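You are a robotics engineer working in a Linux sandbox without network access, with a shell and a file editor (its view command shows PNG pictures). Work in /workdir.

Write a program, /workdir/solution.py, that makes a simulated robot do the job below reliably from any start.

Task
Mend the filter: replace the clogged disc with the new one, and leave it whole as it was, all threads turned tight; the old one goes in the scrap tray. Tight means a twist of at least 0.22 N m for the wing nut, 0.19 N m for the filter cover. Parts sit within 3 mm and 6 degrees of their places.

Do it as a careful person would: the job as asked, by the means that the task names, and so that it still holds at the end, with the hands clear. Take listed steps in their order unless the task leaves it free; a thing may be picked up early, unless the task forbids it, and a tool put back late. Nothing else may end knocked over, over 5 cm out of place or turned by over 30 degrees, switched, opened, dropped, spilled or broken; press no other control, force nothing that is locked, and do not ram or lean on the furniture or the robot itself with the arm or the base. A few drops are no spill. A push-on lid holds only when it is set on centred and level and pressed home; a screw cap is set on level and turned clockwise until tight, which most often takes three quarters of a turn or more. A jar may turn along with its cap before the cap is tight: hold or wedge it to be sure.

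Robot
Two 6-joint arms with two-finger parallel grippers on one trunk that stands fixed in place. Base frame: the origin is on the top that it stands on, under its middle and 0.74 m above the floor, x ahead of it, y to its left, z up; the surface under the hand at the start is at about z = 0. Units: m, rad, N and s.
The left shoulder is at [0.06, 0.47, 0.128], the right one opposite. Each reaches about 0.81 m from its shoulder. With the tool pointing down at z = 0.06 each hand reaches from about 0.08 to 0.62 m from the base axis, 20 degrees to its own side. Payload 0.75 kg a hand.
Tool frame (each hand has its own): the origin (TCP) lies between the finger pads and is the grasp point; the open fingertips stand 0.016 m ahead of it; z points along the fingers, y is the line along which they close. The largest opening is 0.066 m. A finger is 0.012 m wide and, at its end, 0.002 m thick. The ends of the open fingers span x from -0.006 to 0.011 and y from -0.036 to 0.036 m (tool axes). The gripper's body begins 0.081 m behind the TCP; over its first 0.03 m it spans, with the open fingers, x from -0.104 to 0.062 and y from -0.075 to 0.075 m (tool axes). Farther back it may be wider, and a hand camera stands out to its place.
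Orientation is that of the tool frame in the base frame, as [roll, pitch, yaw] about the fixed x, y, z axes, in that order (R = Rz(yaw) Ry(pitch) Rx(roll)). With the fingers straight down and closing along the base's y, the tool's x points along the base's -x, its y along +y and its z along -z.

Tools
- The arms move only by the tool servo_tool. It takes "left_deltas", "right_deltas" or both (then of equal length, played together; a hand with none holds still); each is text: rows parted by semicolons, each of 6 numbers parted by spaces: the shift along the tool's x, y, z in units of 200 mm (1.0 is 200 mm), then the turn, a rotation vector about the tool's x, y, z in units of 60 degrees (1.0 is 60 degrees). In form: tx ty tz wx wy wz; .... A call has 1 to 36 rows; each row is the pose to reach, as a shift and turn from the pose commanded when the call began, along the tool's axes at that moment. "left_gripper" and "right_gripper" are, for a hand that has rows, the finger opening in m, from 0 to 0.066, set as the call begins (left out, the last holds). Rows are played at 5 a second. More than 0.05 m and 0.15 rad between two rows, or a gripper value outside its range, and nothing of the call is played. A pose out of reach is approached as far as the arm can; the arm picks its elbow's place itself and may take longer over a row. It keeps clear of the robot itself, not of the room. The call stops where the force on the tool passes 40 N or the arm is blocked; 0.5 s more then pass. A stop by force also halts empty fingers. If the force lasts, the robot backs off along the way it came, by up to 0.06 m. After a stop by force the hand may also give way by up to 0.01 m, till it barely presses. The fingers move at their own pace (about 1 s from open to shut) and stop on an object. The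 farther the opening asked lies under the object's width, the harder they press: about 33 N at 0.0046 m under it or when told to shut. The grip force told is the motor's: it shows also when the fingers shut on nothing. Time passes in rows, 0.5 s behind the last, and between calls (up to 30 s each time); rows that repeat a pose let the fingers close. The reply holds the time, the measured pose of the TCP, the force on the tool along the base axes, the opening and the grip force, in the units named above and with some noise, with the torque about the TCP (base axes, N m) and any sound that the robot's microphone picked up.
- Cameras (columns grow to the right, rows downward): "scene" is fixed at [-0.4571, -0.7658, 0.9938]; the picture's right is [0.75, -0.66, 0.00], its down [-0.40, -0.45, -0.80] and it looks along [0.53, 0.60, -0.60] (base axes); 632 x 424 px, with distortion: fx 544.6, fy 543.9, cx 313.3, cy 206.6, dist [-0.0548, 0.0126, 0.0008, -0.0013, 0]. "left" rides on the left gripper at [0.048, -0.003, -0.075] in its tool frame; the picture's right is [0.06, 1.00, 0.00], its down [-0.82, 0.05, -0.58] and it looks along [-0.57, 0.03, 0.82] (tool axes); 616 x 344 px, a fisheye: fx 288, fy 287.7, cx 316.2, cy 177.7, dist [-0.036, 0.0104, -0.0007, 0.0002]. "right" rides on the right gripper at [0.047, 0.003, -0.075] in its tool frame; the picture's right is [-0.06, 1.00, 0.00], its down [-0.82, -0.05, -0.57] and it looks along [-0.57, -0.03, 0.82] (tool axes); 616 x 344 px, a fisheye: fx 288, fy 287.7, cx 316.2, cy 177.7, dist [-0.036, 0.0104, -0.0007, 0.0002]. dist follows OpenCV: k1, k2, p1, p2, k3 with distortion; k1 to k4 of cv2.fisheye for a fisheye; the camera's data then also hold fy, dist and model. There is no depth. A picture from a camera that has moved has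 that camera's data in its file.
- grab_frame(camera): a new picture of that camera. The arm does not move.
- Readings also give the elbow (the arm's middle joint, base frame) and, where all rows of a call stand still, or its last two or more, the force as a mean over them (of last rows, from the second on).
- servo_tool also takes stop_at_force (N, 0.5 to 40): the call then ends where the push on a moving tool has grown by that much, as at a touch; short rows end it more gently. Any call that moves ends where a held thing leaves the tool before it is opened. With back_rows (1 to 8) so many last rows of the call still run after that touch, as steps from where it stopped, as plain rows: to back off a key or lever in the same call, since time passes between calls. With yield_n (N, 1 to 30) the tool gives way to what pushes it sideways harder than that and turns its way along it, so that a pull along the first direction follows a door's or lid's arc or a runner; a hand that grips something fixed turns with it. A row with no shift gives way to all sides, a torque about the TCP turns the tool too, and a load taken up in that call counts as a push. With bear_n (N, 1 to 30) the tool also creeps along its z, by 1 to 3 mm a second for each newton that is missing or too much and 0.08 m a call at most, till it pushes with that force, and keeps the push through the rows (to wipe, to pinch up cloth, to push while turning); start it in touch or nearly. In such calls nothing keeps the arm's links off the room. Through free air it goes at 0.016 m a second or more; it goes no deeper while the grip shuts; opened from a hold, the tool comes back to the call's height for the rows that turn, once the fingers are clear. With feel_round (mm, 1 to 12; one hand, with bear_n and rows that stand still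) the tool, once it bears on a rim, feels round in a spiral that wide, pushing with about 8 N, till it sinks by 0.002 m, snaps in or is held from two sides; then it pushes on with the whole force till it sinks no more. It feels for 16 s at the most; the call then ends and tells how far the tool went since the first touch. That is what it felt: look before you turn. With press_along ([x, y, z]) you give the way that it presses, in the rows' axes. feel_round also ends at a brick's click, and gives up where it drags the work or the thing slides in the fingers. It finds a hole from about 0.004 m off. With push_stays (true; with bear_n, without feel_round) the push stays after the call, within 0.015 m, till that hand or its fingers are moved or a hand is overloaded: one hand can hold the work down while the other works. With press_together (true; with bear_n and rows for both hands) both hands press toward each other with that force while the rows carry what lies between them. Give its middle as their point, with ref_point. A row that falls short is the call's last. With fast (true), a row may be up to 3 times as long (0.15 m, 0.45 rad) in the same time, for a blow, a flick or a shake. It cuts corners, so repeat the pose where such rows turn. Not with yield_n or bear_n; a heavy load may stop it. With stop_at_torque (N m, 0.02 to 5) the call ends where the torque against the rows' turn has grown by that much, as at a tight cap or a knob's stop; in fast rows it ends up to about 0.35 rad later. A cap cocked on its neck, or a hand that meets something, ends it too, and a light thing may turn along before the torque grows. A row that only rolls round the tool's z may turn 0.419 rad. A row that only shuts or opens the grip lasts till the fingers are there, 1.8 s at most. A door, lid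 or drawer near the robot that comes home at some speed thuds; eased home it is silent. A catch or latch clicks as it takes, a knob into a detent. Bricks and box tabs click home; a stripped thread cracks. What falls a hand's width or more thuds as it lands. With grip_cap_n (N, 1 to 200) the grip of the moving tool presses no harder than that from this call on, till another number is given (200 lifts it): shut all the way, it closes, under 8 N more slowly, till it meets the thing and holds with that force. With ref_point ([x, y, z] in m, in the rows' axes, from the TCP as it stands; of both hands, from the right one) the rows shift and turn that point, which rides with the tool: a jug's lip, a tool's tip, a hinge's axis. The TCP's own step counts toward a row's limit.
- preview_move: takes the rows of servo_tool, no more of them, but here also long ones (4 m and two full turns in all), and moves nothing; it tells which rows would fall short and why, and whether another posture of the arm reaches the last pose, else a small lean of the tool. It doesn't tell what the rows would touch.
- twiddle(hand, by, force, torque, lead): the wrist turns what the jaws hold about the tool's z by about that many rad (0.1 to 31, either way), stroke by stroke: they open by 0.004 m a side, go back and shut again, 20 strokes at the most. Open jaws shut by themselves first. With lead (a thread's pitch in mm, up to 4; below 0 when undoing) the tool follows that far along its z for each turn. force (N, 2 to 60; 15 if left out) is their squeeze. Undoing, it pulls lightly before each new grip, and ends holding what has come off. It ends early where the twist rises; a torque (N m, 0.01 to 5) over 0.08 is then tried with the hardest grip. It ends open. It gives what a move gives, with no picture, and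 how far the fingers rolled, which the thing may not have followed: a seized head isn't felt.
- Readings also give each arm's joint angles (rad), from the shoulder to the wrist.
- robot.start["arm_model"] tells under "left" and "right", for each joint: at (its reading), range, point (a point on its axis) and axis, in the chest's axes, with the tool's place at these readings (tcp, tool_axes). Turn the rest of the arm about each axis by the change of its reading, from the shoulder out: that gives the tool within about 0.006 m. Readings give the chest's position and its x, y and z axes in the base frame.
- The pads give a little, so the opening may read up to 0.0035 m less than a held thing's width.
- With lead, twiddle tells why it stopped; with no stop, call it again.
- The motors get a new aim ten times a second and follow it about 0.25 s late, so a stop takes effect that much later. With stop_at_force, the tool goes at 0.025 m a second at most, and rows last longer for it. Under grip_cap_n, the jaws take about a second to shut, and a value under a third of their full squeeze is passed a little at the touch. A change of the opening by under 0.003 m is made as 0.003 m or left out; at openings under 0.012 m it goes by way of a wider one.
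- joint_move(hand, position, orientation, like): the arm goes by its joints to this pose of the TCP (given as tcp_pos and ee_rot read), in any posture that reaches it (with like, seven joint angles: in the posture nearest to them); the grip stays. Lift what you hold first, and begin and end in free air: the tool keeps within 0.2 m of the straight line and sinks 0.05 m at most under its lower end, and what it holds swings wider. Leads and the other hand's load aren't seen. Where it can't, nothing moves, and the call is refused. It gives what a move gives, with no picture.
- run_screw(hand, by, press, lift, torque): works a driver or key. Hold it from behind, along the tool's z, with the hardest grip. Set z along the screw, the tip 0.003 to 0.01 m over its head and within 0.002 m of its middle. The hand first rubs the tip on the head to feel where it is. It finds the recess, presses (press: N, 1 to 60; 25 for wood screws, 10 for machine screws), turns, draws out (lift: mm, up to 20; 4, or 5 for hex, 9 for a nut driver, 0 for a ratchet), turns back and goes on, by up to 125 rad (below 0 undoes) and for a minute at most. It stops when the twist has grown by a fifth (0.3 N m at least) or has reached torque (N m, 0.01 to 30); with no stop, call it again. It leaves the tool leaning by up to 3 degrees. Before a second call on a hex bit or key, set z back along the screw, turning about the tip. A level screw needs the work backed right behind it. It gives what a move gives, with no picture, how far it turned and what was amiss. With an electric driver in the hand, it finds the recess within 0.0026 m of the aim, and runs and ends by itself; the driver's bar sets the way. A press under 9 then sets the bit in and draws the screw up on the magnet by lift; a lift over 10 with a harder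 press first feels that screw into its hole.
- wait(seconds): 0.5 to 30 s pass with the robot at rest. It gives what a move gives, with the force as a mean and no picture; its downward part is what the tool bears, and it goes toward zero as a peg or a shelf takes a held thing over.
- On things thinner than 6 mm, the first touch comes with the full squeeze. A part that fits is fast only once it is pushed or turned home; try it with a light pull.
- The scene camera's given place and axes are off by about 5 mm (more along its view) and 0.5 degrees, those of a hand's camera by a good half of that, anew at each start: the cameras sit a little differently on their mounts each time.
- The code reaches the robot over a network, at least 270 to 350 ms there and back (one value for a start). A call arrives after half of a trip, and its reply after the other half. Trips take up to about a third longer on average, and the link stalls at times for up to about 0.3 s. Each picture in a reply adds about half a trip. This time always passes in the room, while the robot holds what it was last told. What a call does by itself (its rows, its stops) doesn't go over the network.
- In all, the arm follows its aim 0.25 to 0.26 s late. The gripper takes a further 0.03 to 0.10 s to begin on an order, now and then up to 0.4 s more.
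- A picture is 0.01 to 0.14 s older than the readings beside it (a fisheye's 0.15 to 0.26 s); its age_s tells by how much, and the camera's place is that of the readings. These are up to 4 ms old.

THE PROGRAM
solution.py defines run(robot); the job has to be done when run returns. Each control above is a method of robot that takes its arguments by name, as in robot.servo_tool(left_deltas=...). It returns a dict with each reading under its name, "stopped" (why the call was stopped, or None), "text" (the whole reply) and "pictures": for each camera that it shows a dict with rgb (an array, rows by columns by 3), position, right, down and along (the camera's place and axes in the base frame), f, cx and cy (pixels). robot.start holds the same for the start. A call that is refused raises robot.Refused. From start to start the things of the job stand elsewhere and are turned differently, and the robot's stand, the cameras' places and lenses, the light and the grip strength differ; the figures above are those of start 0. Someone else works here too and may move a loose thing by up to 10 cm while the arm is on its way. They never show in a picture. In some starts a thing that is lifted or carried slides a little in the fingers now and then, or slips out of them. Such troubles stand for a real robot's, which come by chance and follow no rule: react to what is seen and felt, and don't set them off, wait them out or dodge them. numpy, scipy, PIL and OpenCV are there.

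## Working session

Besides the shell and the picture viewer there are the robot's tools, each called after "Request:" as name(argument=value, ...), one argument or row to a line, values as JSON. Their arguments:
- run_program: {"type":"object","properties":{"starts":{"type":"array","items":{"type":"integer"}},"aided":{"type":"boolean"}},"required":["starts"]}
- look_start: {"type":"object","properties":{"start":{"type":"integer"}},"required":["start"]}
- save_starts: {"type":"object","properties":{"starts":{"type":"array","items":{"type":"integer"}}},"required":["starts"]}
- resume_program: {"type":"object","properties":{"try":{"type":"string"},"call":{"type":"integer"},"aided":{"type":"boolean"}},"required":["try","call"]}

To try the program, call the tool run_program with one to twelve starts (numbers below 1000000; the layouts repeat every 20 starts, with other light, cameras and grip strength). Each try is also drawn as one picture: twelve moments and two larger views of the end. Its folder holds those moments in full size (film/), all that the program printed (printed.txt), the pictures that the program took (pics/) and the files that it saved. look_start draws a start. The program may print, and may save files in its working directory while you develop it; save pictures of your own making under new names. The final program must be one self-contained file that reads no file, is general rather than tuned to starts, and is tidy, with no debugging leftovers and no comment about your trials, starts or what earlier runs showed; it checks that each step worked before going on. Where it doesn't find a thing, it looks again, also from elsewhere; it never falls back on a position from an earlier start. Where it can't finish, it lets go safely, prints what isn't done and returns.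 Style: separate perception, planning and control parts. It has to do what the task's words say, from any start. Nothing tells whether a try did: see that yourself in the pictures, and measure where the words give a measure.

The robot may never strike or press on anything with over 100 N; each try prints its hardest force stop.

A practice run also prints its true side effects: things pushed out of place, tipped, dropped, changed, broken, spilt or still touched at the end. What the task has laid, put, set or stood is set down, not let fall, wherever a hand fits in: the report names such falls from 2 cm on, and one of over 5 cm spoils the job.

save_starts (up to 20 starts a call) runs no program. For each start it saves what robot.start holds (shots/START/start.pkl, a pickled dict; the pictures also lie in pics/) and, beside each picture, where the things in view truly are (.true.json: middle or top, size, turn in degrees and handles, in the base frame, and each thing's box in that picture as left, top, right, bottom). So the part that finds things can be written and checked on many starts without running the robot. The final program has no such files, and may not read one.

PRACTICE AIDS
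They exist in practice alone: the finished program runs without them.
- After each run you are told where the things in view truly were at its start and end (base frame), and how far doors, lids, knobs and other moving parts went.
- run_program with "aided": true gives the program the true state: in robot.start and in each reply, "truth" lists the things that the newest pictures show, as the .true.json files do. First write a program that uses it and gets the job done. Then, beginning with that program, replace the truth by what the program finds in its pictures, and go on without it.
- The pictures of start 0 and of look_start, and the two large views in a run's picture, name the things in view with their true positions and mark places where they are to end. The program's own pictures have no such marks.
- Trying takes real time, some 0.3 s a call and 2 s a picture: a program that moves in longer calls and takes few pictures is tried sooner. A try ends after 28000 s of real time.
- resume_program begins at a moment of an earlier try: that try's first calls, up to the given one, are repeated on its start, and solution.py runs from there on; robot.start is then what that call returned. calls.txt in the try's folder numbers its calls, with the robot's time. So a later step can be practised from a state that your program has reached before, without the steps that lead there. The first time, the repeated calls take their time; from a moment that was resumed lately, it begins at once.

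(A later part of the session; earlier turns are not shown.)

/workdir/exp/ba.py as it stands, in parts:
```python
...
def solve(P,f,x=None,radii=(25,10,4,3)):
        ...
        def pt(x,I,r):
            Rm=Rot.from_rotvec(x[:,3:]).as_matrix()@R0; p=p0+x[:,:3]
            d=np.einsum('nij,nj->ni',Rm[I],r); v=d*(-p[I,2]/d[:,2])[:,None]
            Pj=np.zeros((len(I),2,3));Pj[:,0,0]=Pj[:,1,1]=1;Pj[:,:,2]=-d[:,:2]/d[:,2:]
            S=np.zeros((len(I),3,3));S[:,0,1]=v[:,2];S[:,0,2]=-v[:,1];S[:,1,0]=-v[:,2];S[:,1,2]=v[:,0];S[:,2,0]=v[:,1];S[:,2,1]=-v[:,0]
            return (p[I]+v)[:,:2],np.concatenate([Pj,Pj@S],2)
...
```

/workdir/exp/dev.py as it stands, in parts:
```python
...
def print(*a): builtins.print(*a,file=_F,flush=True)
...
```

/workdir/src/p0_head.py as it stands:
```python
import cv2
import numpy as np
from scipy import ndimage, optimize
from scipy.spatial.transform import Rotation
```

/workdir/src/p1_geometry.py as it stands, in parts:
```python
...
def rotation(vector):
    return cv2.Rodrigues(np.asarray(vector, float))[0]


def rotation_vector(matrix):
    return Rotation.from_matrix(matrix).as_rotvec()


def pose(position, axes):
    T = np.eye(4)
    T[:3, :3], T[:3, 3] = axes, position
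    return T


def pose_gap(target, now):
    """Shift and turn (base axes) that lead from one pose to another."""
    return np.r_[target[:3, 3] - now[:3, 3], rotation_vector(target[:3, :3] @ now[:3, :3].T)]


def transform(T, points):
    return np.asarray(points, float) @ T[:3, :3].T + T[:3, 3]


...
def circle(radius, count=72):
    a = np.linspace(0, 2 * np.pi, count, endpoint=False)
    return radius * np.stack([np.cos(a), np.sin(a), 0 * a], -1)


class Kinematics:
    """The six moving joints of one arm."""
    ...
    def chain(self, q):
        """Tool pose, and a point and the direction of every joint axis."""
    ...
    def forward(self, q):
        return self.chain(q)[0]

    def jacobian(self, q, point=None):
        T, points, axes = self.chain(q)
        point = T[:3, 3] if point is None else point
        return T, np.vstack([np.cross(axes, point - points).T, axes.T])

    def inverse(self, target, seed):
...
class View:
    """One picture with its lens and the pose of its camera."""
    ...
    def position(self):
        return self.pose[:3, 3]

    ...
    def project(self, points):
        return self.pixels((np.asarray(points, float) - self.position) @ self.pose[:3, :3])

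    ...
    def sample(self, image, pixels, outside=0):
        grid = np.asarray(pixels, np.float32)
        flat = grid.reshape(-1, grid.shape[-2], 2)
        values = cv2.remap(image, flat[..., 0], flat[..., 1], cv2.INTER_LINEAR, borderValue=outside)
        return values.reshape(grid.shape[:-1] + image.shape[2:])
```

View /workdir/tmp/m.png

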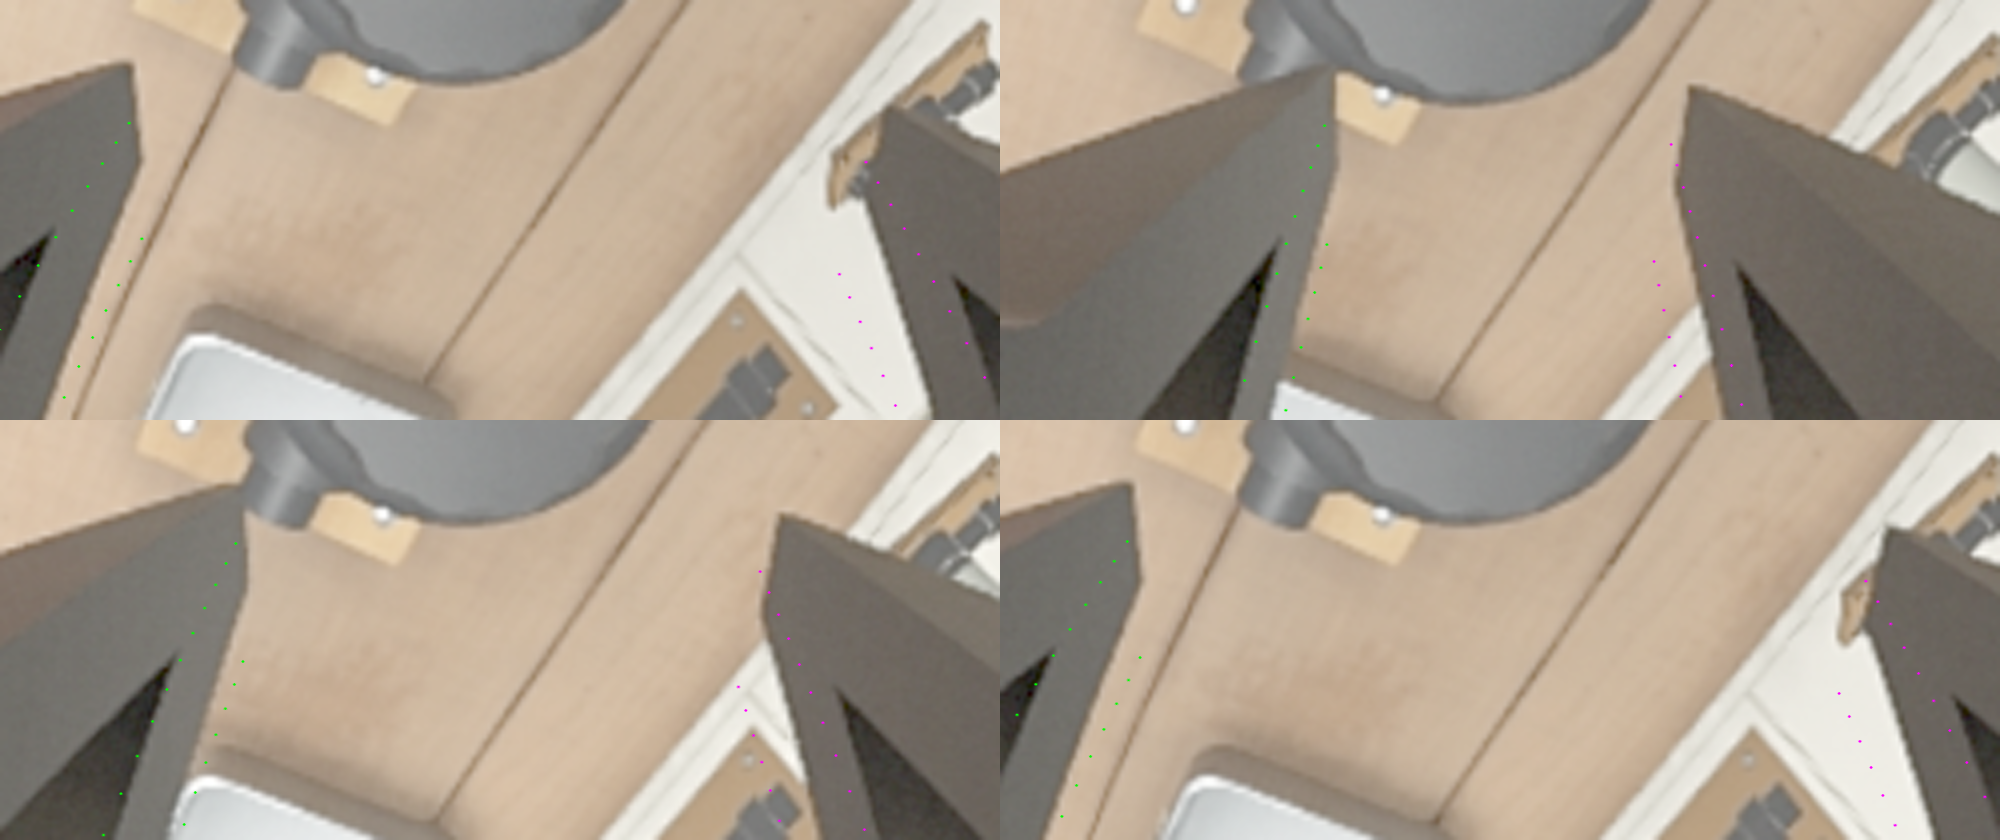

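```bash
cd /workdir/src && cat > p2_calibration.py <<'EOF'
# ----------------------------------------------------------------------------
# Perception: calibration of the arms against the grain of the bench
# ----------------------------------------------------------------------------

def wood_mask(rgb):
    r, g, b = np.moveaxis(cv2.GaussianBlur(rgb.astype(np.float32), (0, 0), 1.2) + 2, -1, 0)
    mask = (r > 1.15 * g) & (r < 1.9 * g) & (g > 1.06 * b) & (r > 45)
    return cv2.morphologyEx(mask.astype(np.uint8), cv2.MORPH_CLOSE, np.ones((5, 5), np.uint8))


def bench_grid(step):
    x, y = np.meshgrid(np.arange(*BENCH_X, step), np.arange(*BENCH_Y, step), indexing="ij")
    return np.stack([x, y, 0 * x], -1)


def bench_texture(view, grid, raised):
    """The bench's grain as seen from straight above, and where that is valid.

    `raised` tells which points belong to wooden things that stand on the bench."""
    pixels = view.project(grid)
    gray = view.sample(np.log(view.rgb[..., :2].mean(2, dtype=np.float32) + 8), pixels)
    wood = cv2.erode(wood_mask(view.rgb), np.ones((7, 7), np.uint8), borderValue=0)
    rays, height = grid - view.position, view.position[2]
    valid = (view.sample(wood, pixels) > 0) & ((rays ** 2).sum(-1) < 0.003 * height * view.focal[0])
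    valid &= ~raised(grid) & ~raised(grid - rays * BOARD_TOP / height)
    valid = valid.astype(np.float32)

    def blur(sigma):
        return cv2.GaussianBlur(gray * valid, (0, 0), sigma) / (cv2.GaussianBlur(valid, (0, 0), sigma) + 1e-6)

    return np.tanh((blur(1) - blur(5)) * valid / 0.03), valid


def match_textures(first, second, reach, half=20):
    """Patches of one top view found in another: cell, shift in cells, weight matrix."""
    shared = cv2.boxFilter(first[1] * second[1], -1, (2 * half + 1, 2 * half + 1))
    margin, stride = half + reach, 40 if reach > 8 else 28
    cells = np.argwhere(shared[margin:-margin:stride, margin:-margin:stride] > 0.8) * stride + margin
    for i, j in cells:
        score = cv2.matchTemplate(second[0][i - margin:i + margin + 1, j - margin:j + margin + 1],
                                  first[0][i - half:i + half + 1, j - half:j + half + 1], cv2.TM_CCOEFF_NORMED)
        a, b = np.unravel_index(score.argmax(), score.shape)
        if score[a, b] < 0.5 or not (0 < a < 2 * reach and 0 < b < 2 * reach):
            continue
        s = score[a - 1:a + 2, b - 1:b + 2].astype(float)
        twist = (s[0, 2] + s[2, 0] - s[0, 0] - s[2, 2]) / 4
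        curve = np.array([[2 * s[1, 1] - s[0, 1] - s[2, 1], twist], [twist, 2 * s[1, 1] - s[1, 0] - s[1, 2]]])
        sharpness, directions = np.linalg.eigh(curve)
        if sharpness[0] > 1e-4:
            fine = np.linalg.solve(curve, [(s[2, 1] - s[0, 1]) / 2, (s[1, 2] - s[1, 0]) / 2])
            if np.abs(fine).max() < 1:
                yield (i, j), fine + [a - reach, b - reach], (directions * np.sqrt(sharpness / (1.05 - s[1, 1]))).T


def fingertip_pixels(views):
    """The foremost corners of the two open fingers: they stay dark while the room goes by."""
    gray = np.max([v.rgb.max(2) for v in views], 0).astype(np.float32)
    corners = []
    for side, expected in zip((-1, 1), views[0].project(transform(views[0].tool_read, FINGERTIPS))):
        left, top = np.maximum(np.round(expected).astype(int) - 45, 0)
        patch = cv2.resize(gray[top:top + 90, left:left + 90], None, fx=4, fy=4, interpolation=cv2.INTER_LINEAR)
        level = (np.percentile(patch, 10) + np.median(patch[patch > np.percentile(patch, 60)])) / 2
        labels, count = ndimage.label(patch < level)
        if count == 0:
            return None
        finger = labels == 1 + np.argmax(np.bincount(labels.ravel())[1:])
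        rows, cols = np.nonzero(finger & ~ndimage.binary_erosion(finger, border_value=1))
        outline = (np.c_[cols, rows] + 0.5) / 4 - 0.5 + [left, top]
        tip = outline[np.argmin(outline[:, 1] + 0.4 * side * outline[:, 0])]
        offset = outline - tip
        distance = np.linalg.norm(offset, axis=1)
        outward = side * offset[:, 0] > offset[:, 1]
        edges = [outline[(distance > 6) & (distance < 30) & outward], outline[(distance > 3) & (distance < 17) & ~outward]]
        if min(map(len, edges)) < 20:
            return None
        normals = np.array([np.linalg.svd(e - e.mean(0), full_matrices=False)[2][1] for e in edges])
        corners.append(np.linalg.solve(normals, [n @ e.mean(0) for n, e in zip(normals, edges)]))
    return np.array(corners)


class ArmErrors:
    """What an arm's readings miss: a zero offset for each joint, and the seat of its camera."""

    SPREAD = np.r_[0.02, 0.008, 0.008, 0.06, 0.04, 0.06, [0.004] * 3, [0.006] * 3]

    def __init__(self, kinematics):
        self.kinematics = kinematics
        self.values = np.zeros(12)

    @property
    def joints(self):
        return self.values[:6]

    def seat(self):
        return pose(self.values[6:9], rotation(self.values[9:]))

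    def place(self, view):
        """Gives a view its true pose; returns how that pose depends on the twelve values."""
        tool = self.kinematics.forward(view.joints + self.joints)
        correction = tool @ np.linalg.inv(self.kinematics.forward(view.joints))
        view.pose = correction @ view.read_pose @ self.seat()
        view.tool = correction @ view.tool_read
        slope = np.zeros((6, 12))
        slope[:, :6] = self.kinematics.jacobian(view.joints + self.joints, view.position)[1]
        slope[:3, 6:9] = slope[3:, 9:] = view.pose[:3, :3]
        return slope


def bench_points(views, slopes, index, rays):
    """Where camera rays meet the bench, and how that moves with the arms' errors."""
    poses = np.array([v.pose for v in views])[index]
    rays = np.einsum("nij,nj->ni", poses[:, :3, :3], rays)
    reach = rays * -poses[:, 2:3, 3] / rays[:, 2:]
    flatten = np.zeros((len(index), 2, 3))
    flatten[:, :, :2], flatten[:, :, 2] = np.eye(2), -rays[:, :2] / rays[:, 2:]
    swing = np.cross(np.eye(3), reach[:, None]).transpose(0, 2, 1)
    return (poses[:, :3, 3] + reach)[:, :2], np.concatenate([flatten, flatten @ swing], 2) @ slopes[index]


def calibrate(errors, views, raised, reaches):
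    """Fits the errors of the arms so that all views agree on the bench and on the fingertips.

    Returns the median disagreement in m, or None if the views have too little in common."""
    step, hands = 0.001, list(errors)
    grid = bench_grid(step)
    prior = np.tile(ArmErrors.SPREAD ** -2.0, len(hands))
    own = {hand: [v for v in views if v.hand == hand] for hand in hands}
    tips = {hand: fingertip_pixels(own[hand]) for hand in hands if len(own[hand]) > 2}

    def place_all():
        slopes = np.zeros((len(views), 6, len(prior)))
        for n, view in enumerate(views):
            first = 12 * hands.index(view.hand)
            slopes[n, :, first:first + 12] = errors[view.hand].place(view)
        return slopes

    def tip_terms(hand):
        view = own[hand][0]
        local = np.mean([transform(np.linalg.inv(v.pose) @ v.tool, FINGERTIPS) for v in own[hand]], 0)
        moves = np.concatenate([np.tile(np.eye(3), (2, 1, 1)), np.cross(np.eye(3), local[:, None])], 1)
        slope = np.zeros((4, len(prior)))
        first = 12 * hands.index(hand) + 6
        change = view.pixels(local[:, None] - 1e-5 * moves) - view.pixels(local)[:, None]
        slope[:, first:first + 6] = change.transpose(0, 2, 1).reshape(4, 6) / 1e-5
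        return (view.pixels(local) - tips[hand]).ravel(), slope

    for reach in reaches:
        place_all()
        textures = [bench_texture(view, grid, raised) for view in views]
        matches = []
        for i, one in enumerate(views):
            for j, other in enumerate(views[:i]):
                for cell, shift, weight in match_textures(textures[i], textures[j], reach):
                    matches.append((i, j, (grid[cell] - one.position) @ one.pose[:3, :3],
                                    (grid[cell] + at(shift * step, 0) - other.position) @ other.pose[:3, :3], weight))
        if len(matches) < 150:
            return None
        first, second, first_rays, second_rays, weights = map(np.array, zip(*matches))
        for round_ in range(12):
            slopes = place_all()
            a, slope_a = bench_points(views, slopes, first, first_rays)
            b, slope_b = bench_points(views, slopes, second, second_rays)
            scale = max(0.4, 0.3 * reach * 0.7 ** round_) * step
            miss = np.einsum("nij,nj->ni", weights, a - b) / scale
            trust = 0.2 / np.sqrt(1 + (miss ** 2).sum(1))
            rows = [(weights @ (slope_a - slope_b) * (trust / scale)[:, None, None]).reshape(-1, len(prior))]
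            misses = [(miss * trust[:, None]).ravel()]
            for hand in tips:
                if tips[hand] is not None:
                    tip_miss, tip_slope = tip_terms(hand)
                    rows.append(tip_slope * TIP_TRUST)
                    misses.append(tip_miss * TIP_TRUST)
            A, values = np.vstack(rows), np.concatenate([errors[hand].values for hand in hands])
            values -= np.linalg.solve(A.T @ A + np.diag(prior), A.T @ np.concatenate(misses) + prior * values)
            for n, hand in enumerate(hands):
                errors[hand].values = values[12 * n:12 * n + 12]
    place_all()
    return float(np.median(np.linalg.norm(a - b, axis=1)))


EOF
cat >> p0_head.py <<'EOF'
BENCH_X, BENCH_Y = (-0.10, 0.60), (-0.55, 0.60)
BOARD_TOP = 0.012
FINGERTIPS = np.array([[0.008, -0.033, 0.016], [0.008, 0.033, 0.016]])
TIP_TRUST = 0.0

EOF
cat > build.sh <<'EOF'
#!/bin/bash
cd /workdir/src && cat p[0-9]*.py > /workdir/exp/sol.py
EOF
chmod +x build.sh; ./build.sh; cd ../exp; cat > off.py <<'EOF'
import sol,pickle,glob,time
from sol import *
np.set_printoptions(precision=2,suppress=True,linewidth=170)
def read_pose(r,h): return pose(r[h+'_tcp_pos'],Rotation.from_euler('xyz',r[h+'_ee_rot']).as_matrix())
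def load(run):
    L=pickle.load(open(glob.glob(f'/workdir/runs/{run}*/log.pkl')[0],'rb')); out=[]; last=None
    for i,(tag,h,kw,r) in enumerate(L):
        if 'left_tcp_pos' in r: last=r
        for n,p in r.get('pictures',{}).items():
            v=View(p); v.hand=n; v.tag=tag; v.i=i+1; v.truth=r.get('truth'); v.read=last
            if n!='scene':
                v.joints=np.array(last[n+'_joint angles'])[Kinematics.JOINTS]; v.tool_read=read_pose(last,n)
            out.append(v)
    return out
def kins(s):
    st=pickle.load(open(f'/workdir/shots/{s%20}/start.pkl','rb')); ch=pose(st['chest position'],np.eye(3))
    return {h:Kinematics(st['arm_model'][h],ch) for h in('left','right')}
def wr(f,im): cv2.imwrite(f,im[...,::-1] if im.ndim==3 else im)
def draw(v,curves,scale=3,crop=None,gamma=0.7):
    im=(255*(v.rgb/255.)**gamma).astype(np.uint8)
    x0,y0,x1,y1=crop or (0,0,im.shape[1],im.shape[0])
    im=cv2.resize(im[y0:y1,x0:x1],None,fx=scale,fy=scale,interpolation=cv2.INTER_CUBIC)
    for i,c in enumerate(curves):
        c=np.asarray(c); uv=v.project(c) if c.shape[-1]==3 else c
        uv=(uv-[x0,y0]+0.5)*scale-0.5
        col=[(0,255,0),(255,0,255),(0,255,255),(255,255,0)][i%4]
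        for p in uv.reshape(-1,2):
            if np.isfinite(p).all() and np.abs(p).max()<1e4: cv2.circle(im,tuple(np.round(p*16).astype(int)),16,col,-1,cv2.LINE_AA,4)
    return im
EOF
cat > t_cal.py <<'EOF'
from off import *
for s in [2,6,15]:
    V=[v for v in load(f'004_start{s}') if v.hand!='scene']; K=kins(s); E={h:ArmErrors(K[h]) for h in K}
    f=[t for c in V for t in c.truth if t['name']=='filter cover'][0]['centre']
    raised=lambda P:(np.abs(P[...,0]-f[0])<0.055)&(np.abs(P[...,1]-f[1])<0.13)
    t=time.time(); r=calibrate(E,V,raised,(25,8,3)); print(s,r,time.time()-t)
    for h in E:
        x=E[h].values; own=[v for v in V if v.hand==h]; tp=fingertip_pixels(own)
        M=np.mean([np.linalg.inv(v.tool)@v.pose for v in own],0); v=own[0]; keep=v.pose; v.pose=M
        d=v.rays(tp); P=M[:3,3]+d*((np.array([-0.033,0.033])-M[1,3])/d[:,1])[:,None]; P2=M[:3,3]+d*((0.016-M[2,3])/d[:,2])[:,None]; v.pose=keep
        print(' ',h,np.degrees(x[:6]),x[6:9]*1000,np.degrees(x[9:]),'tips',tp.ravel(),P2.ravel()*1000)
    pickle.dump({h:E[h].values for h in E},open(f'../tmp/cal{s}.pkl','wb'))
EOF
python3 t_cal.py
```

```text
2 0.0005561787138732973 26.35471487045288Traceback (most recent call last):
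  File "/workdir/exp/t_cal.py", line 10, in <module>
    d=v.rays(tp); P=M[:3,3]+d*((np.array([-0.033,0.033])-M[1,3])/d[:,1])[:,None]; P2=M[:3,3]+d*((0.016-M[2,3])/d[:,2])[:,None]; v.pose=keep
                                                                 ~^^^^^
IndexError: too many indices for array: array is 1-dimensional, but 2 were indexed
```

```bash
cd /workdir/exp; cat > t.py <<'EOF'
from off import *
out=[]
for s in [2,6,15]:
  row=[]
  for h in ['left','right']:
    V=[v for v in load(f'004_start{s}') if v.hand==h][:7]
    g=np.array([v.rgb.max(2) for v in V])
    row.append(np.hstack([g.max(0)[80:170,180:460],np.median(g,0)[80:170,180:460].astype(np.uint8)]))
    print(fingertip_pixels(V), V[0].project(transform(V[0].tool_read, FINGERTIPS)).ravel())
  out.append(np.hstack(row))
wr('../tmp/m.png',cv2.resize(np.vstack(out),None,fx=1.6,fy=1.6))
EOF
python3 t.py
```

```text
[[222.69 108.81]
 [410.97 120.36]] [220.88 120.98 407.34 131.08]
[[218.04 132.33]
 [417.38 121.56]] [221.26 131.56 405.36 121.42]
[[221.83 110.12]
 [413.74 121.49]] [221.44 121.02 408.16 131.36]
[[225.93 126.51]
 [407.18 115.25]] [220.35 131.73 404.22 121.42]
[[227.37 108.28]
 [417.05 120.16]] [221.14 120.9  407.39 130.9 ]
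None [221.29 131.3  405.39 120.93]
numpy/_core/fromnumeric.py:3860: RuntimeWarning: Mean of empty slice.
  return _methods._mean(a, axis=axis, dtype=dtype,
numpy/_core/_methods.py:144: RuntimeWarning: invalid value encountered in divide
  ret = ret.dtype.type(ret / rcount)
```

View /workdir/tmp/m.png

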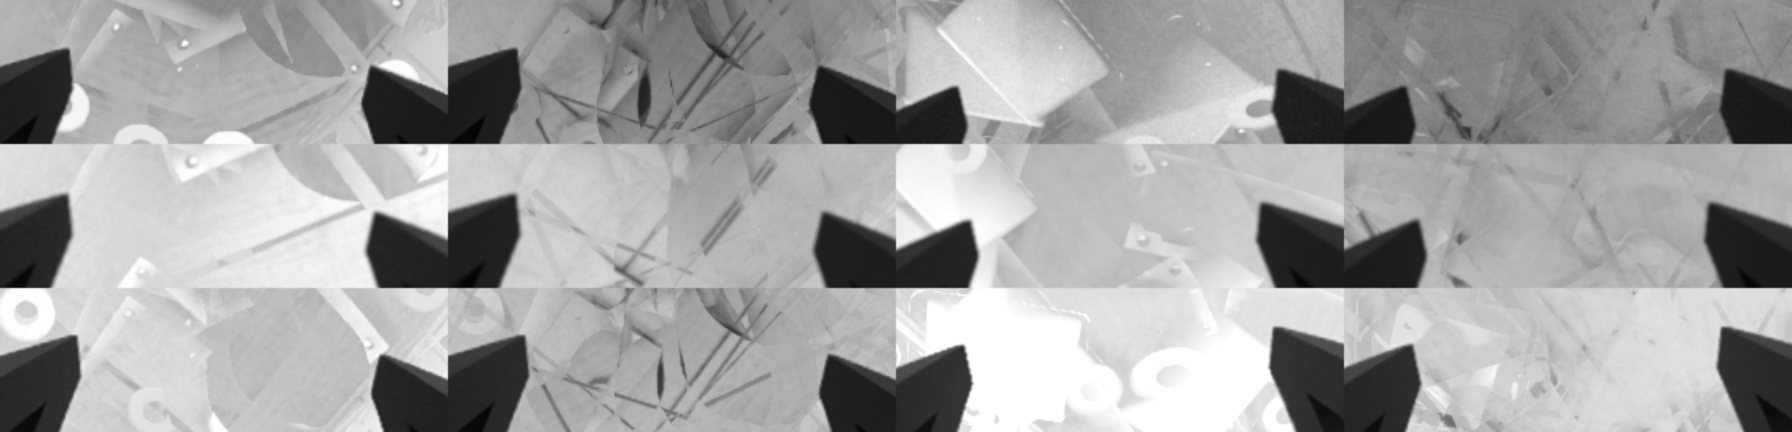

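```bash
cd /workdir/src; python3 - <<'EOF'
s=open('p2_calibration.py').read()
s=s.replace("gray = np.max([v.rgb.max(2) for v in views], 0).astype(np.float32)","gray = np.percentile([v.rgb.max(2) for v in views], 70, axis=0).astype(np.float32)")
s=s.replace("        level = (np.percentile(patch, 10) + np.median(patch[patch > np.percentile(patch, 60)])) / 2\n        labels, count = ndimage.label(patch < level)","        labels, count = ndimage.label(patch < np.percentile(patch, [8, 70]).mean())")
open('p2_calibration.py','w').write(s)
EOF
./build.sh; cd ../exp; python3 t_cal.py
```

```text
2 0.0005561787138732973 27.39257550239563
  left [ 0.99  0.31 -0.01 -4.   -0.74  3.6 ] [-0.78  2.43  0.86] [-0.28  0.11  0.05] tips [222.68 108.74 411.07 120.02] [  9.21 -32.65  16.     8.88  33.51  16.  ]
  right [ 0.02 -0.2   0.24  0.54 -2.02  0.27] [-1.21 -2.03  7.29] [-0.18 -0.12 -0.06] tips [217.83 132.41 417.65 121.57] [  8.42 -33.03  16.     8.57  33.47  16.  ]
6 0.0005580758991384183 30.401328563690186
  left [ 0.2   0.25 -0.06 -1.84  1.27  1.72] [-1.11  3.01  2.19] [0.1  0.08 0.06] tips [222.   110.21 413.75 121.63] [  8.45 -33.02  16.     8.2   33.83  16.  ]
  right [ 0.63  0.71 -0.48 -1.21 -0.37  0.96] [-0.18  2.46 -2.93] [-0.07 -0.11 -0.04] tips [225.84 126.37 407.34 115.26] [  7.78 -32.73  16.     8.33  34.31  16.  ]
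15 0.00042242715356858505 28.541224718093872
  left [ 1.52 -0.   -0.05 -3.36 -0.91  2.5 ] [-2.04  2.12  1.88] [-0.42 -0.28 -0.14] tips [227.56 108.26 417.23 120.29] [  9.13 -32.59  16.     8.84  33.42  16.  ]
  right [-1.02 -0.21 -0.07  2.15  0.91  0.83] [-1.56  4.17  5.79] [-0.36  0.11  0.1 ] tips [221.94 114.26 415.47 103.13] [  8.34 -32.24  16.     8.52  33.63  16.  ]
```

```bash
cd /workdir/src; ls; sed -i 's/^FINGERTIPS = .*/FINGERTIPS = np.array([[0.0086, -0.0328, 0.016], [0.0086, 0.0336, 0.016]])/; s/^TIP_TRUST = .*/TIP_TRUST = 1.0/' p0_head.py; ./build.sh; cd ../exp; python3 t_cal.py; cat > t.py <<'EOF'
from off import *
s=15
V=[v for v in load(f'004_start{s}') if v.hand!='scene']; K=kins(s); E={h:ArmErrors(K[h]) for h in K}
for h,x in pickle.load(open(f'../tmp/cal{s}.pkl','rb')).items(): E[h].values=x
for v in V: E[v.hand].place(v)
f=np.array([.24,.05,0])
def box(hx,hy,z): 
    t=np.linspace(-1,1,30); return np.vstack([np.c_[t*hx,0*t+hy,0*t+z],np.c_[t*hx,0*t-hy,0*t+z],np.c_[0*t+hx,t*hy,0*t+z],np.c_[0*t-hx,t*hy,0*t+z]])
cur=[f+[0,0,.198]+circle(.02),f+[0,0,.18]+circle(.03),f+[0,0,.05]+circle(.03),f+box(.045,.11,.01),np.array([.158,-.024,.014])+circle(.023)]
wr('../tmp/m.png',np.vstack([np.hstack([draw(V[a],cur,3,c) for a,c in r]) for r in [[(1,(150,0,450,200)),(3,(150,0,450,200))],[(13,(170,60,470,260)),(29,(150,0,450,200))]]]))
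EOF
python3 t.py
```

```text
build.sh
p0_head.py
p1_geometry.py
p2_calibration.py
2 0.0005555186003226118 23.952686071395874
  left [ 1.    0.31  0.   -4.   -0.75  3.51] [-0.86  2.54  0.82] [-0.27  0.17 -0.02] tips [222.69 108.73 411.07 120.01] [  9.08 -32.68  16.     8.86  33.53  16.  ]
  right [ 0.02 -0.2   0.22  0.55 -2.    0.24] [-1.08 -2.17  7.32] [-0.19 -0.16 -0.04] tips [217.86 132.35 417.66 121.57] [  8.58 -32.88  16.     8.67  33.52  16.  ]
6 0.0005609310501767771 27.729823112487793
  left [ 0.19  0.24 -0.06 -1.84  1.28  1.67] [-1.15  2.94  2.23] [0.1  0.11 0.02] tips [222.   110.2  413.74 121.62] [  8.47 -33.01  16.     8.29  33.79  16.  ]
  right [ 0.64  0.72 -0.53 -1.23 -0.33  0.84] [-0.33  2.08 -2.82] [-0.11 -0.15  0.08] tips [225.84 126.37 407.34 115.25] [  8.17 -32.77  16.     8.56  34.06  16.  ]
15 0.0004204716191127456 24.67707848548889
  left [ 1.51 -0.   -0.04 -3.36 -0.92  2.42] [-2.11  2.21  1.83] [-0.41 -0.23 -0.21] tips [227.56 108.25 417.23 120.29] [  9.01 -32.63  16.     8.82  33.44  16.  ]
  right [-1.02 -0.18 -0.1   2.13  0.92  0.79] [-1.72  4.12  5.7 ] [-0.37  0.11  0.15] tips [221.94 114.26 415.47 103.11] [  8.43 -32.38  16.     8.56  33.53  16.  ]
```

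View /workdir/tmp/m.png

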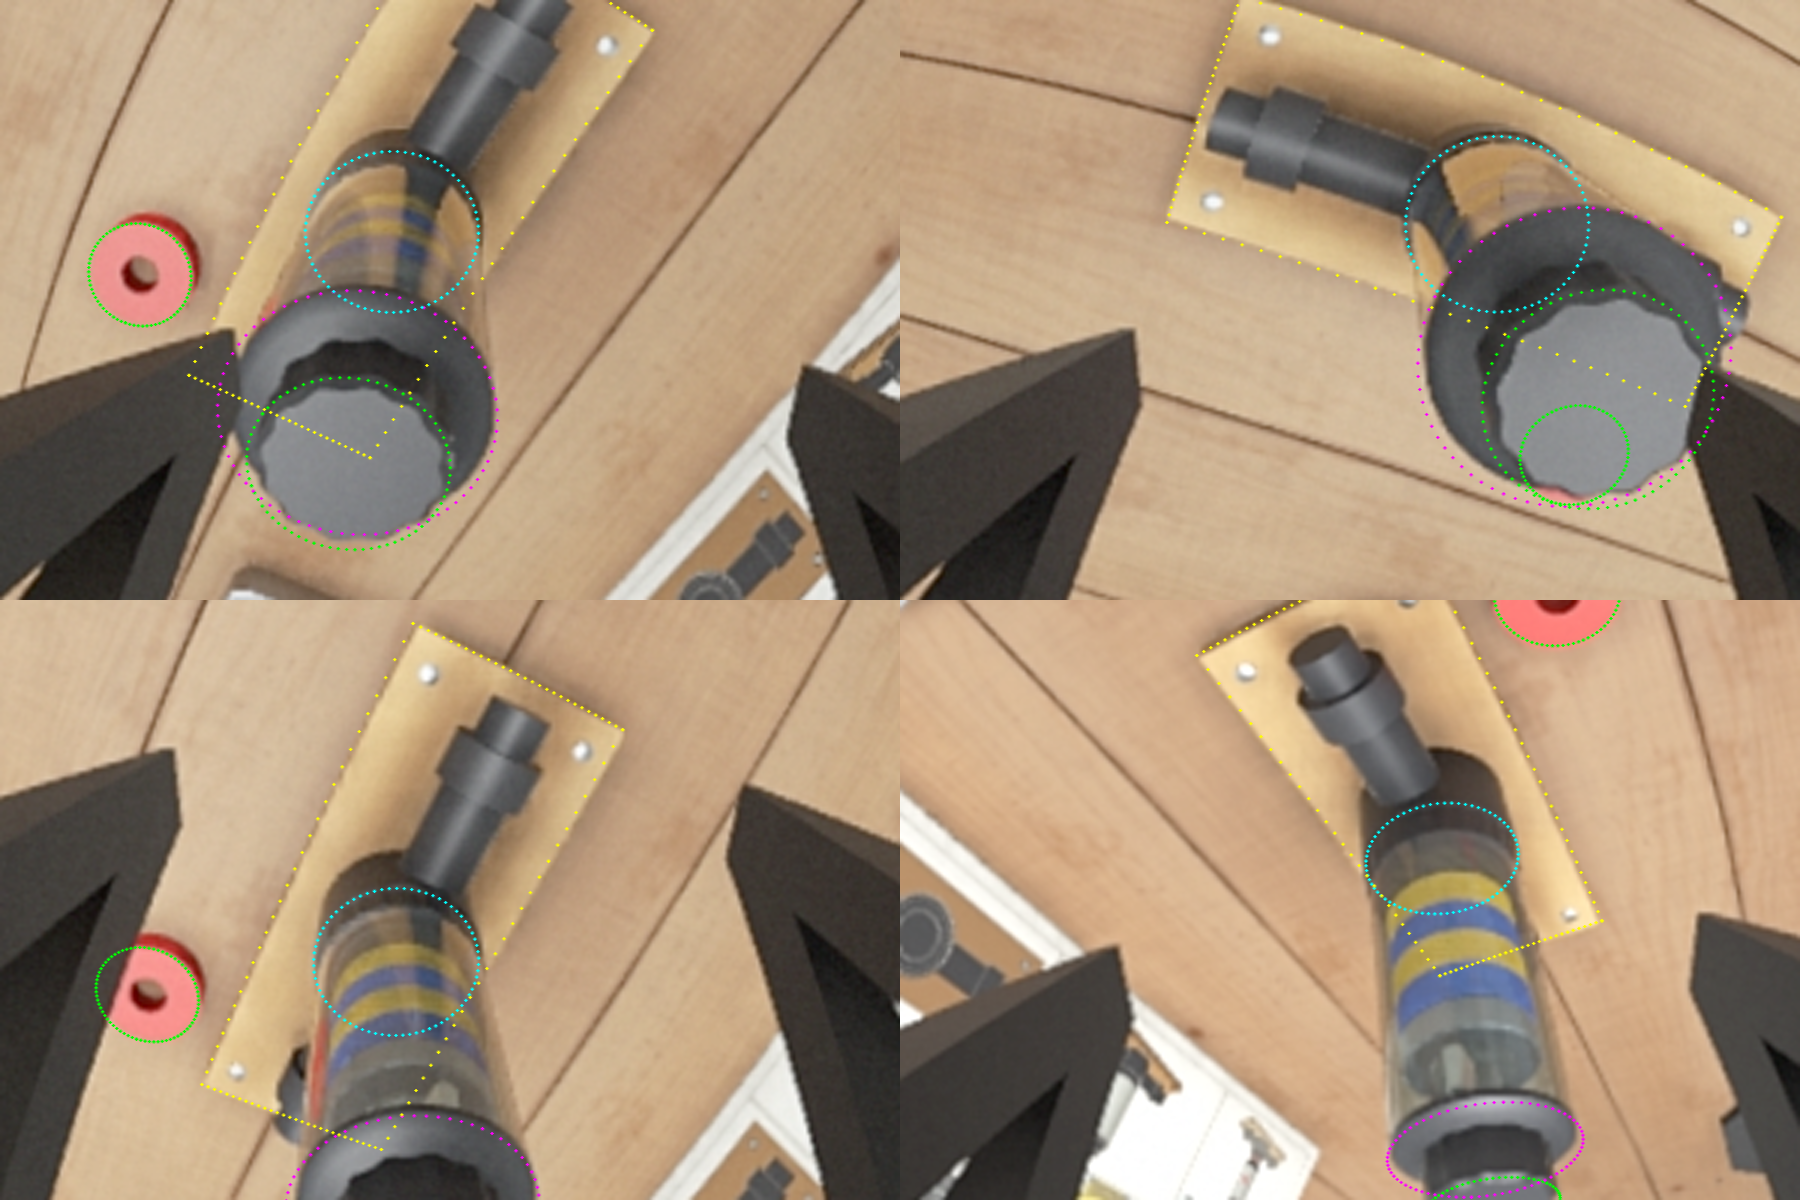

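```bash
cd /workdir/exp; cat > lag2.py <<'EOF'
from off import *
def grav(k,q):
    T,P,A=k.chain(q)
    masses=[((P[1]+P[2])/2,0.8,1),((P[2]+P[4])/2,0.7,2),(T[:3,3]-0.12*T[:3,2]-0.01*T[:3,0],0.9,5)]
    return np.array([sum(np.cross(p-P[i],[0,0,-9.8*m])@A[i] for p,m,l in masses if l>=i) for i in range(6)])
import matplotlib; matplotlib.use('Agg')
EOF
python3 -c "import matplotlib" 2>&1; sed -i '$d' lag2.py; cat >> lag2.py <<'EOF'
for s in [6,2,15]:
  k=kins(s)['left']; L=pickle.load(open(f'/workdir/runs/004_start{s}/log.pkl','rb'))
  st=pickle.load(open(f'/workdir/shots/{s}/start.pkl','rb'))
  cmd=pose(np.r_[st['left_tcp_pos'][:2],0.33],np.diag([-1,1,-1.])); D=[]; qp=np.array(st['left_joint angles'])[k.JOINTS]
  for tag,h,kw,r in L:
    if h!='left' or 'left_tcp_pos' not in r: continue
    q=np.array(r['left_joint angles'])[k.JOINTS]
    if 'left_deltas' in kw:
        rows=np.array([x.split() for x in kw['left_deltas'].split(';')],float)
        Ts=[cmd@pose(v[:3]*0.2,rotation(v[3:]*np.pi/3)) for v in rows]
        qa=k.inverse(Ts[-2] if len(Ts)>1 else cmd,q); cmd=Ts[-1]
    else:
        qc=k.inverse(cmd,q)
        if qc is not None and qa is not None: D.append(np.r_[(qc-q)*1000,(qc-qa)*1000,grav(k,q),(q-qp)*1000])
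        qp=q
  D=np.array(D)
  print(s)
  for i in range(6):
    for sg in (1,-1):
        m=(D[:,6+i]*sg>1.5)&(D[:,18+i]*sg>8)
        o=np.argsort(D[m,12+i])
        print(' j',i,sg,' '.join(f'{a:.1f}:{b:.0f}' for a,b in zip(D[m,12+i][o],D[m,i][o])))
EOF
python3 lag2.py
```

```text
Traceback (most recent call last):
  File "<string>", line 1, in <module>
    import matplotlib
ModuleNotFoundError: No module named 'matplotlib'
6
 j 0 1 0.0:-6 0.0:0 0.0:-5 0.0:2
 j 0 -1 0.0:-5 0.0:-5 0.0:-12
 j 1 1 2.5:-1 3.0:4 3.5:-4 3.9:-4 6.5:-2 7.5:-3
 j 1 -1 1.3:-16 1.9:-14 2.3:-23 3.6:-27 6.6:-37 7.1:-45
 j 2 1 3.1:-2 3.4:-2 3.5:-17 3.5:-8 3.5:-2 3.6:-11 3.7:-5 3.9:-3
 j 2 -1 3.5:-24 3.6:-24 3.6:-26 3.7:-24 3.7:-20 3.9:-26
 j 3 1 -0.1:5 -0.0:2 0.0:4
 j 3 -1 
 j 4 1 -0.0:15 -0.0:11 0.0:7 0.1:11 0.1:14 0.1:14
 j 4 -1 -0.0:12 0.1:4 0.1:5 0.1:9 0.1:8 0.1:3 0.2:5 0.3:-3 0.4:4 0.4:4
 j 5 1 -0.0:-2 -0.0:0 -0.0:4 -0.0:2 0.0:-4 0.0:2 0.0:7 0.0:-1
 j 5 -1 -0.0:-5 -0.0:-5 -0.0:-5 -0.0:-5 -0.0:-4 0.0:-7 0.0:-4 0.0:-7
2
 j 0 1 0.0:-2 0.0:-2 0.0:0 0.0:4 0.0:7
 j 0 -1 0.0:-4 0.0:-7 0.0:3 0.0:8
 j 1 1 2.5:18 3.5:4 3.9:-2 5.2:8 5.9:20 6.1:16
 j 1 -1 1.3:-0 2.0:2 2.3:-27 3.1:-4 3.6:-19 5.3:-16 5.8:-20
 j 2 1 3.1:-15 3.3:-20 3.5:-19 3.6:-25 3.7:-38 3.7:-21 4.0:-33
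 j 2 -1 3.6:-40 3.6:-49 3.7:-48 3.7:-57 3.7:-43 3.7:-64 4.0:-50
 j 3 1 0.0:1
 j 3 -1 
 j 4 1 -0.0:28 -0.0:29 0.0:28 0.1:26 0.1:28
 j 4 -1 0.1:32 0.1:17 0.1:22 0.1:27 0.1:18 0.2:12 0.3:18 0.4:32 0.4:18
 j 5 1 -0.0:7 -0.0:6 -0.0:3 0.0:4 0.0:2 0.0:4 0.0:16 0.0:11
 j 5 -1 -0.0:3 -0.0:-7 -0.0:-5 0.0:-4 0.0:-5 0.0:-3 0.0:2 0.0:-5
15
 j 0 1 0.0:2 0.0:4 0.0:-0 0.0:6 0.0:4
 j 0 -1 0.0:0 0.0:-5 0.0:0 0.0:-0
 j 1 1 2.5:19 3.6:7 3.9:-1 5.2:17 5.9:21 6.1:16
 j 1 -1 1.3:1 2.0:-0 2.3:-28 3.1:-4 3.6:-13 5.3:-10 5.7:-19
 j 2 1 3.1:-17 3.3:-17 3.5:-22 3.6:-36 3.7:-35 3.7:-32 4.0:-38
 j 2 -1 3.6:-44 3.6:-38 3.7:-45 3.7:-51 3.7:-42 3.7:-59 4.0:-59
 j 3 1 -0.0:5 -0.0:7
 j 3 -1 0.0:3
 j 4 1 -0.0:30 -0.0:27 0.0:29 0.1:22 0.1:29
 j 4 -1 0.1:31 0.1:22 0.1:24 0.1:21 0.1:26 0.2:19 0.3:25 0.4:30 0.4:24
 j 5 1 -0.0:5 -0.0:4 -0.0:6 -0.0:6 -0.0:3 0.0:9 0.0:4 0.0:3
 j 5 -1 -0.0:3 -0.0:-9 -0.0:-7 -0.0:-5 0.0:1 0.0:-1 0.0:-2 0.0:-1 0.0:-8 0.0:-12
```

```bash
cd /workdir/src && cat > p6_arm.py <<'EOF'
# ----------------------------------------------------------------------------
# Control: one arm
# ----------------------------------------------------------------------------

class Link:
    """The robot, and its latest readings."""

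    def __init__(self, robot):
        self.robot = robot
        self.reading = robot.start

    def call(self, name, **arguments):
        reply = getattr(self.robot, name)(**arguments)
        if "left_tcp_pos" in reply:
            self.reading = reply
        return reply


class Arm:
    """Moves a hand to true poses: it allows for the joints' offsets, sag and friction."""

    STILL = 0.0012

    def __init__(self, link, hand):
        start = link.robot.start
        self.link, self.hand = link, hand
        self.kinematics = Kinematics(start["arm_model"][hand],
                                     pose(start["chest position"], np.array(start["chest axes"]).T))
        self.errors = ArmErrors(self.kinematics)
        self.bias = np.zeros(6)
        self.aim = self.joints + self.lead(self.joints, 0)

    # -- readings

    def read(self, name):
        return self.link.reading[f"{self.hand}_{name}"]

    @property
    def tool_read(self):
        return pose(self.read("tcp_pos"), Rotation.from_euler("xyz", self.read("ee_rot")).as_matrix())

    @property
    def joints(self):
        """The joint readings, sharpened by the finer reading of the tool's position."""
        q = np.array(self.read("joint angles"))[Kinematics.JOINTS]
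        T, J = self.kinematics.jacobian(q)
        trust = np.array([5, 5, 5, 0.4, 0.4, 0.4])
        A = J * trust[:, None]
        return q + np.linalg.solve(A.T @ A + np.eye(6), A.T @ (pose_gap(self.tool_read, T) * trust))

    @property
    def tool(self):
        return self.kinematics.forward(self.joints + self.errors.joints)

    @property
    def width(self):
        return self.read("grip_width")

    @property
    def force(self):
        return np.array(self.read("ft_force"))

    def look(self):
        """A picture of the hand's camera, taken at rest and placed at its true pose."""
        for _ in range(3):
            before = self.tool_read[:3, 3]
            self.link.call("wait", seconds=0.5)
            if np.linalg.norm(self.tool_read[:3, 3] - before) < 0.002:
                break
        view = View(self.link.call("grab_frame", camera=self.hand)["pictures"][self.hand])
        view.hand, view.joints, view.tool_read, view.width = self.hand, self.joints, self.tool_read, self.width
        self.errors.place(view)
        return view

    # -- poses

    def bearing(self, point):
        return np.arctan2(*(np.asarray(point)[:2] - self.kinematics.shoulder[:2])[::-1])

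    def pose_at(self, point, tilt=0.0, roll=0.0, facing=None):
        """The tool at a point: fingers down, leaning by `tilt` toward `facing` (away from the shoulder)."""
        facing = self.bearing(point) if facing is None else facing
        axes = rotation([0, 0, facing]) @ rotation([0, -tilt, 0]) @ np.diag([-1.0, 1, -1]) @ rotation([0, 0, roll])
        return pose(point, axes)

    def solve(self, target, seed=None):
        """Joint readings at which the tool truly has this pose, or None."""
        seed = self.joints if seed is None else seed
        q = self.kinematics.inverse(target, seed + self.errors.joints)
        return None if q is None else q - self.errors.joints

    # -- motion

    def lead(self, q, way):
        """How far a joint's aim has to lie ahead of it to move it the given way (-1, 0, 1)."""
        T, points, axes = self.kinematics.chain(q)
        weights = [((points[1] + points[2]) / 2, 7.8), ((points[2] + points[4]) / 2, 6.9), (T[:3, 3] - 0.12 * T[:3, 2], 8.8)]
        load = np.zeros(6)
        for joint, first in ((1, 0), (2, 1), (4, 2)):
            load[joint] = sum(np.cross(p - points[joint], [0, 0, -w]) @ axes[joint] for p, w in weights[first:])
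        return self.bias - JOINT_SAG * load + way * (JOINT_FRICTION + LOAD_FRICTION * np.abs(load))

    def play(self, aims, **options):
        """Plays joint aims as rows of one call."""
        base = np.linalg.inv(self.kinematics.forward(self.aim))
        steps = [base @ self.kinematics.forward(aim) for aim in aims]
        rows = [np.r_[T[:3, 3] / 0.2, rotation_vector(T[:3, :3]) / (np.pi / 3)] for T in steps]
        options[f"{self.hand}_deltas"] = "; ".join(" ".join(f"{v:.5f}" for v in row) for row in rows)
        reply = self.link.call("servo_tool", **options)
        self.aim = aims[-1]
        return reply

    def drive(self, path, learn=True, **options):
        """Leads the joints along a path of joint readings."""
        q, aim, way, aims = self.joints, self.aim, np.zeros(6), []
        for goal in path:
            moving = np.abs(goal - q) > self.STILL
            way = np.where(moving, np.sign(goal - q), way)
            q = np.where(moving, goal, q)
            aim = np.where(way != 0, q + self.lead(q, way), aim)
            aims.append(aim)
        reply = self.play(aims, **options)
        if learn and not reply["stopped"]:
            self.bias += np.where(way != 0, np.clip(q - self.joints, -0.03, 0.03), 0) * 0.8
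        return reply

    def line(self, target, step=0.025, turn=0.1):
        """Joint path along which the tool goes straight to the target."""
        start = self.tool
        gap = pose_gap(target, start)
        count = int(max(1, np.ceil(np.linalg.norm(gap[:3]) / step), np.ceil(np.linalg.norm(gap[3:]) / turn)))
        path, q = [], self.joints
        for part in np.arange(1, count + 1) / count:
            q = self.solve(pose(start[:3, 3] + gap[:3] * part, rotation(gap[3:] * part) @ start[:3, :3]), q)
            if q is None:
                raise Trouble("out of reach")
            path.append(q)
        return path

    def move(self, target, step=0.025, turn=0.1, **options):
        path = self.line(target, step, turn)
        path.append(path[-1])
        for first in range(0, len(path), 36):
            reply = self.drive(path[first:first + 36], **options)
            if reply["stopped"]:
                break
        return reply

    def settle(self, target, tolerance=0.0007, tries=5):
        """Closes in on a pose; the light wrist joints take up what the heavy ones leave over."""
        for _ in range(tries):
            q = self.joints
            T, J = self.kinematics.jacobian(q + self.errors.joints)
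            gap = pose_gap(target, T)
            allowed = np.array([tolerance, tolerance, 2 * tolerance, 0.012, 0.012, 0.03])
            if np.all(np.abs(gap) < allowed):
                return True
            A = J / allowed[:, None]
            change = np.linalg.solve(A.T @ A + np.diag(JOINT_GRAIN ** -2.0), A.T @ (gap / allowed))
            self.drive([q + change] * 2)
        return False

    def grip(self, width, **options):
        options[f"{self.hand}_gripper"] = width
        return self.play([self.aim], **options)


EOF
cat >> p0_head.py <<'EOF'
JOINT_SAG = np.array([0, 0.0033, 0.0028, 0, 0.003, 0])
JOINT_FRICTION = np.array([0.003, 0.004, 0.002, 0.003, 0.003, 0.004])
LOAD_FRICTION = np.array([0, 0.0022, 0.0018, 0, 0.002, 0])
JOINT_GRAIN = np.array([0.01, 0.01, 0.01, 0.03, 0.03, 0.1])


class Trouble(Exception):
    """A step that did not work out."""


EOF
./build.sh; cd ../exp; cat > dev2.py <<'EOF'
import sys,os,pickle,time,builtins
import sol
from sol import *
np.set_printoptions(precision=1,suppress=True,linewidth=170)
LOG=[]
_F=open('trace.txt','w')
def log(*a): builtins.print(*a,file=_F,flush=True)
class Rec:
    """records every call"""
    def __init__(s,robot,start=None):
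        s.r=robot; s.start=dict(robot.start); s.Refused=robot.Refused
        if 'arm_model' not in s.start:
            st=pickle.load(open(f'/workdir/shots/{start%20}/start.pkl','rb')); s.start['arm_model']=st['arm_model']
    def __getattr__(s,name):
        def f(**kw):
            r=getattr(s.r,name)(**kw)
            h=kw.get('hand') or kw.get('camera') or ('left' if 'left_deltas' in kw else 'right' if 'right_deltas' in kw else None)
            LOG.append((name,h,kw,r))
            if name not in('wait','grab_frame') and h:
                extra=[l for l in r['text'].split('\n') if not l.startswith(('left_','right_','chest','t:')) and 'joints allow' not in l]
                opts={k:v for k,v in kw.items() if not k.endswith('deltas') and k!='hand'}
                log(f"  #{len(LOG)} {name} {h[0]} {opts} t={r['t']} p={np.array(r[h+'_tcp_pos'])*1000} F={r[h+'_ft_force']} Mz={r[h+'_moment'][2]} w={r[h+'_grip_width']} g={r[h+'_grasp_force']} q6={r[h+'_joint angles'][6]}",r['stopped'] or '',*extra)
            return r
        return f
def save(): pickle.dump(LOG,open('log.pkl','wb'))
def setup(robot,s):
    link=Link(Rec(robot,s)); L,R=Arm(link,'left'),Arm(link,'right')
    cal=pickle.load(open(f'/workdir/tmp/cal{s}.pkl','rb')); L.errors.values=cal['left']; R.errors.values=cal['right']
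    return link,L,R
def err(A,T):
    g=-pose_gap(T,A.tool); return np.r_[g[:3]*1000,np.degrees(g[3:])]
def go(A,T,fine=True,**kw):
    A.move(T,**kw); e=err(A,T)
    if fine: A.settle(T)
    log('GO',T[:3,3]*1000,e,err(A,T),'bias',A.bias*1000)
def tr(link,*names):
    r=link.reading
    log('TRUTH',[(t['name'],t['centre'],t['yaw'],t['tilt']) for t in r.get('truth',[]) if t['name'] in names and 'centre' in t])
rad=np.radians
EOF
cat > ../solution.py <<'EOF'
import sys; sys.path.insert(0,'/workdir/exp')
from dev2 import *
def run(robot):
  try:
    link,L,R=setup(robot,15); f=[0.24,0.05]
    go(R,R.pose_at([0.25,-0.25,0.28]),False)
    go(R,R.pose_at([0.21,-0.12,0.17],rad(35),facing=rad(80)),False)
    go(L,L.pose_at(at(f,0.26)))
    L.look()
    go(L,L.pose_at(at(f,0.225)),step=0.01)
    go(L,L.pose_at(at(f,0.199)),step=0.01)
    L.look(); R.look(); tr(link,'filter cover')
    link.call('twiddle',hand='left',by=-3.0,force=30,lead=-3)
    log(err(L,L.pose_at(at(f,0.199))))
    L.look(); R.look(); tr(link,'filter cover')
    for i in range(3):
        r=link.call('twiddle',hand='left',by=-3.0,force=30,lead=-3)
        log(err(L,L.pose_at(at(f,0.199))))
        R.look(); tr(link,'filter cover')
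  finally: save()
EOF
```

```text
(no output)
```

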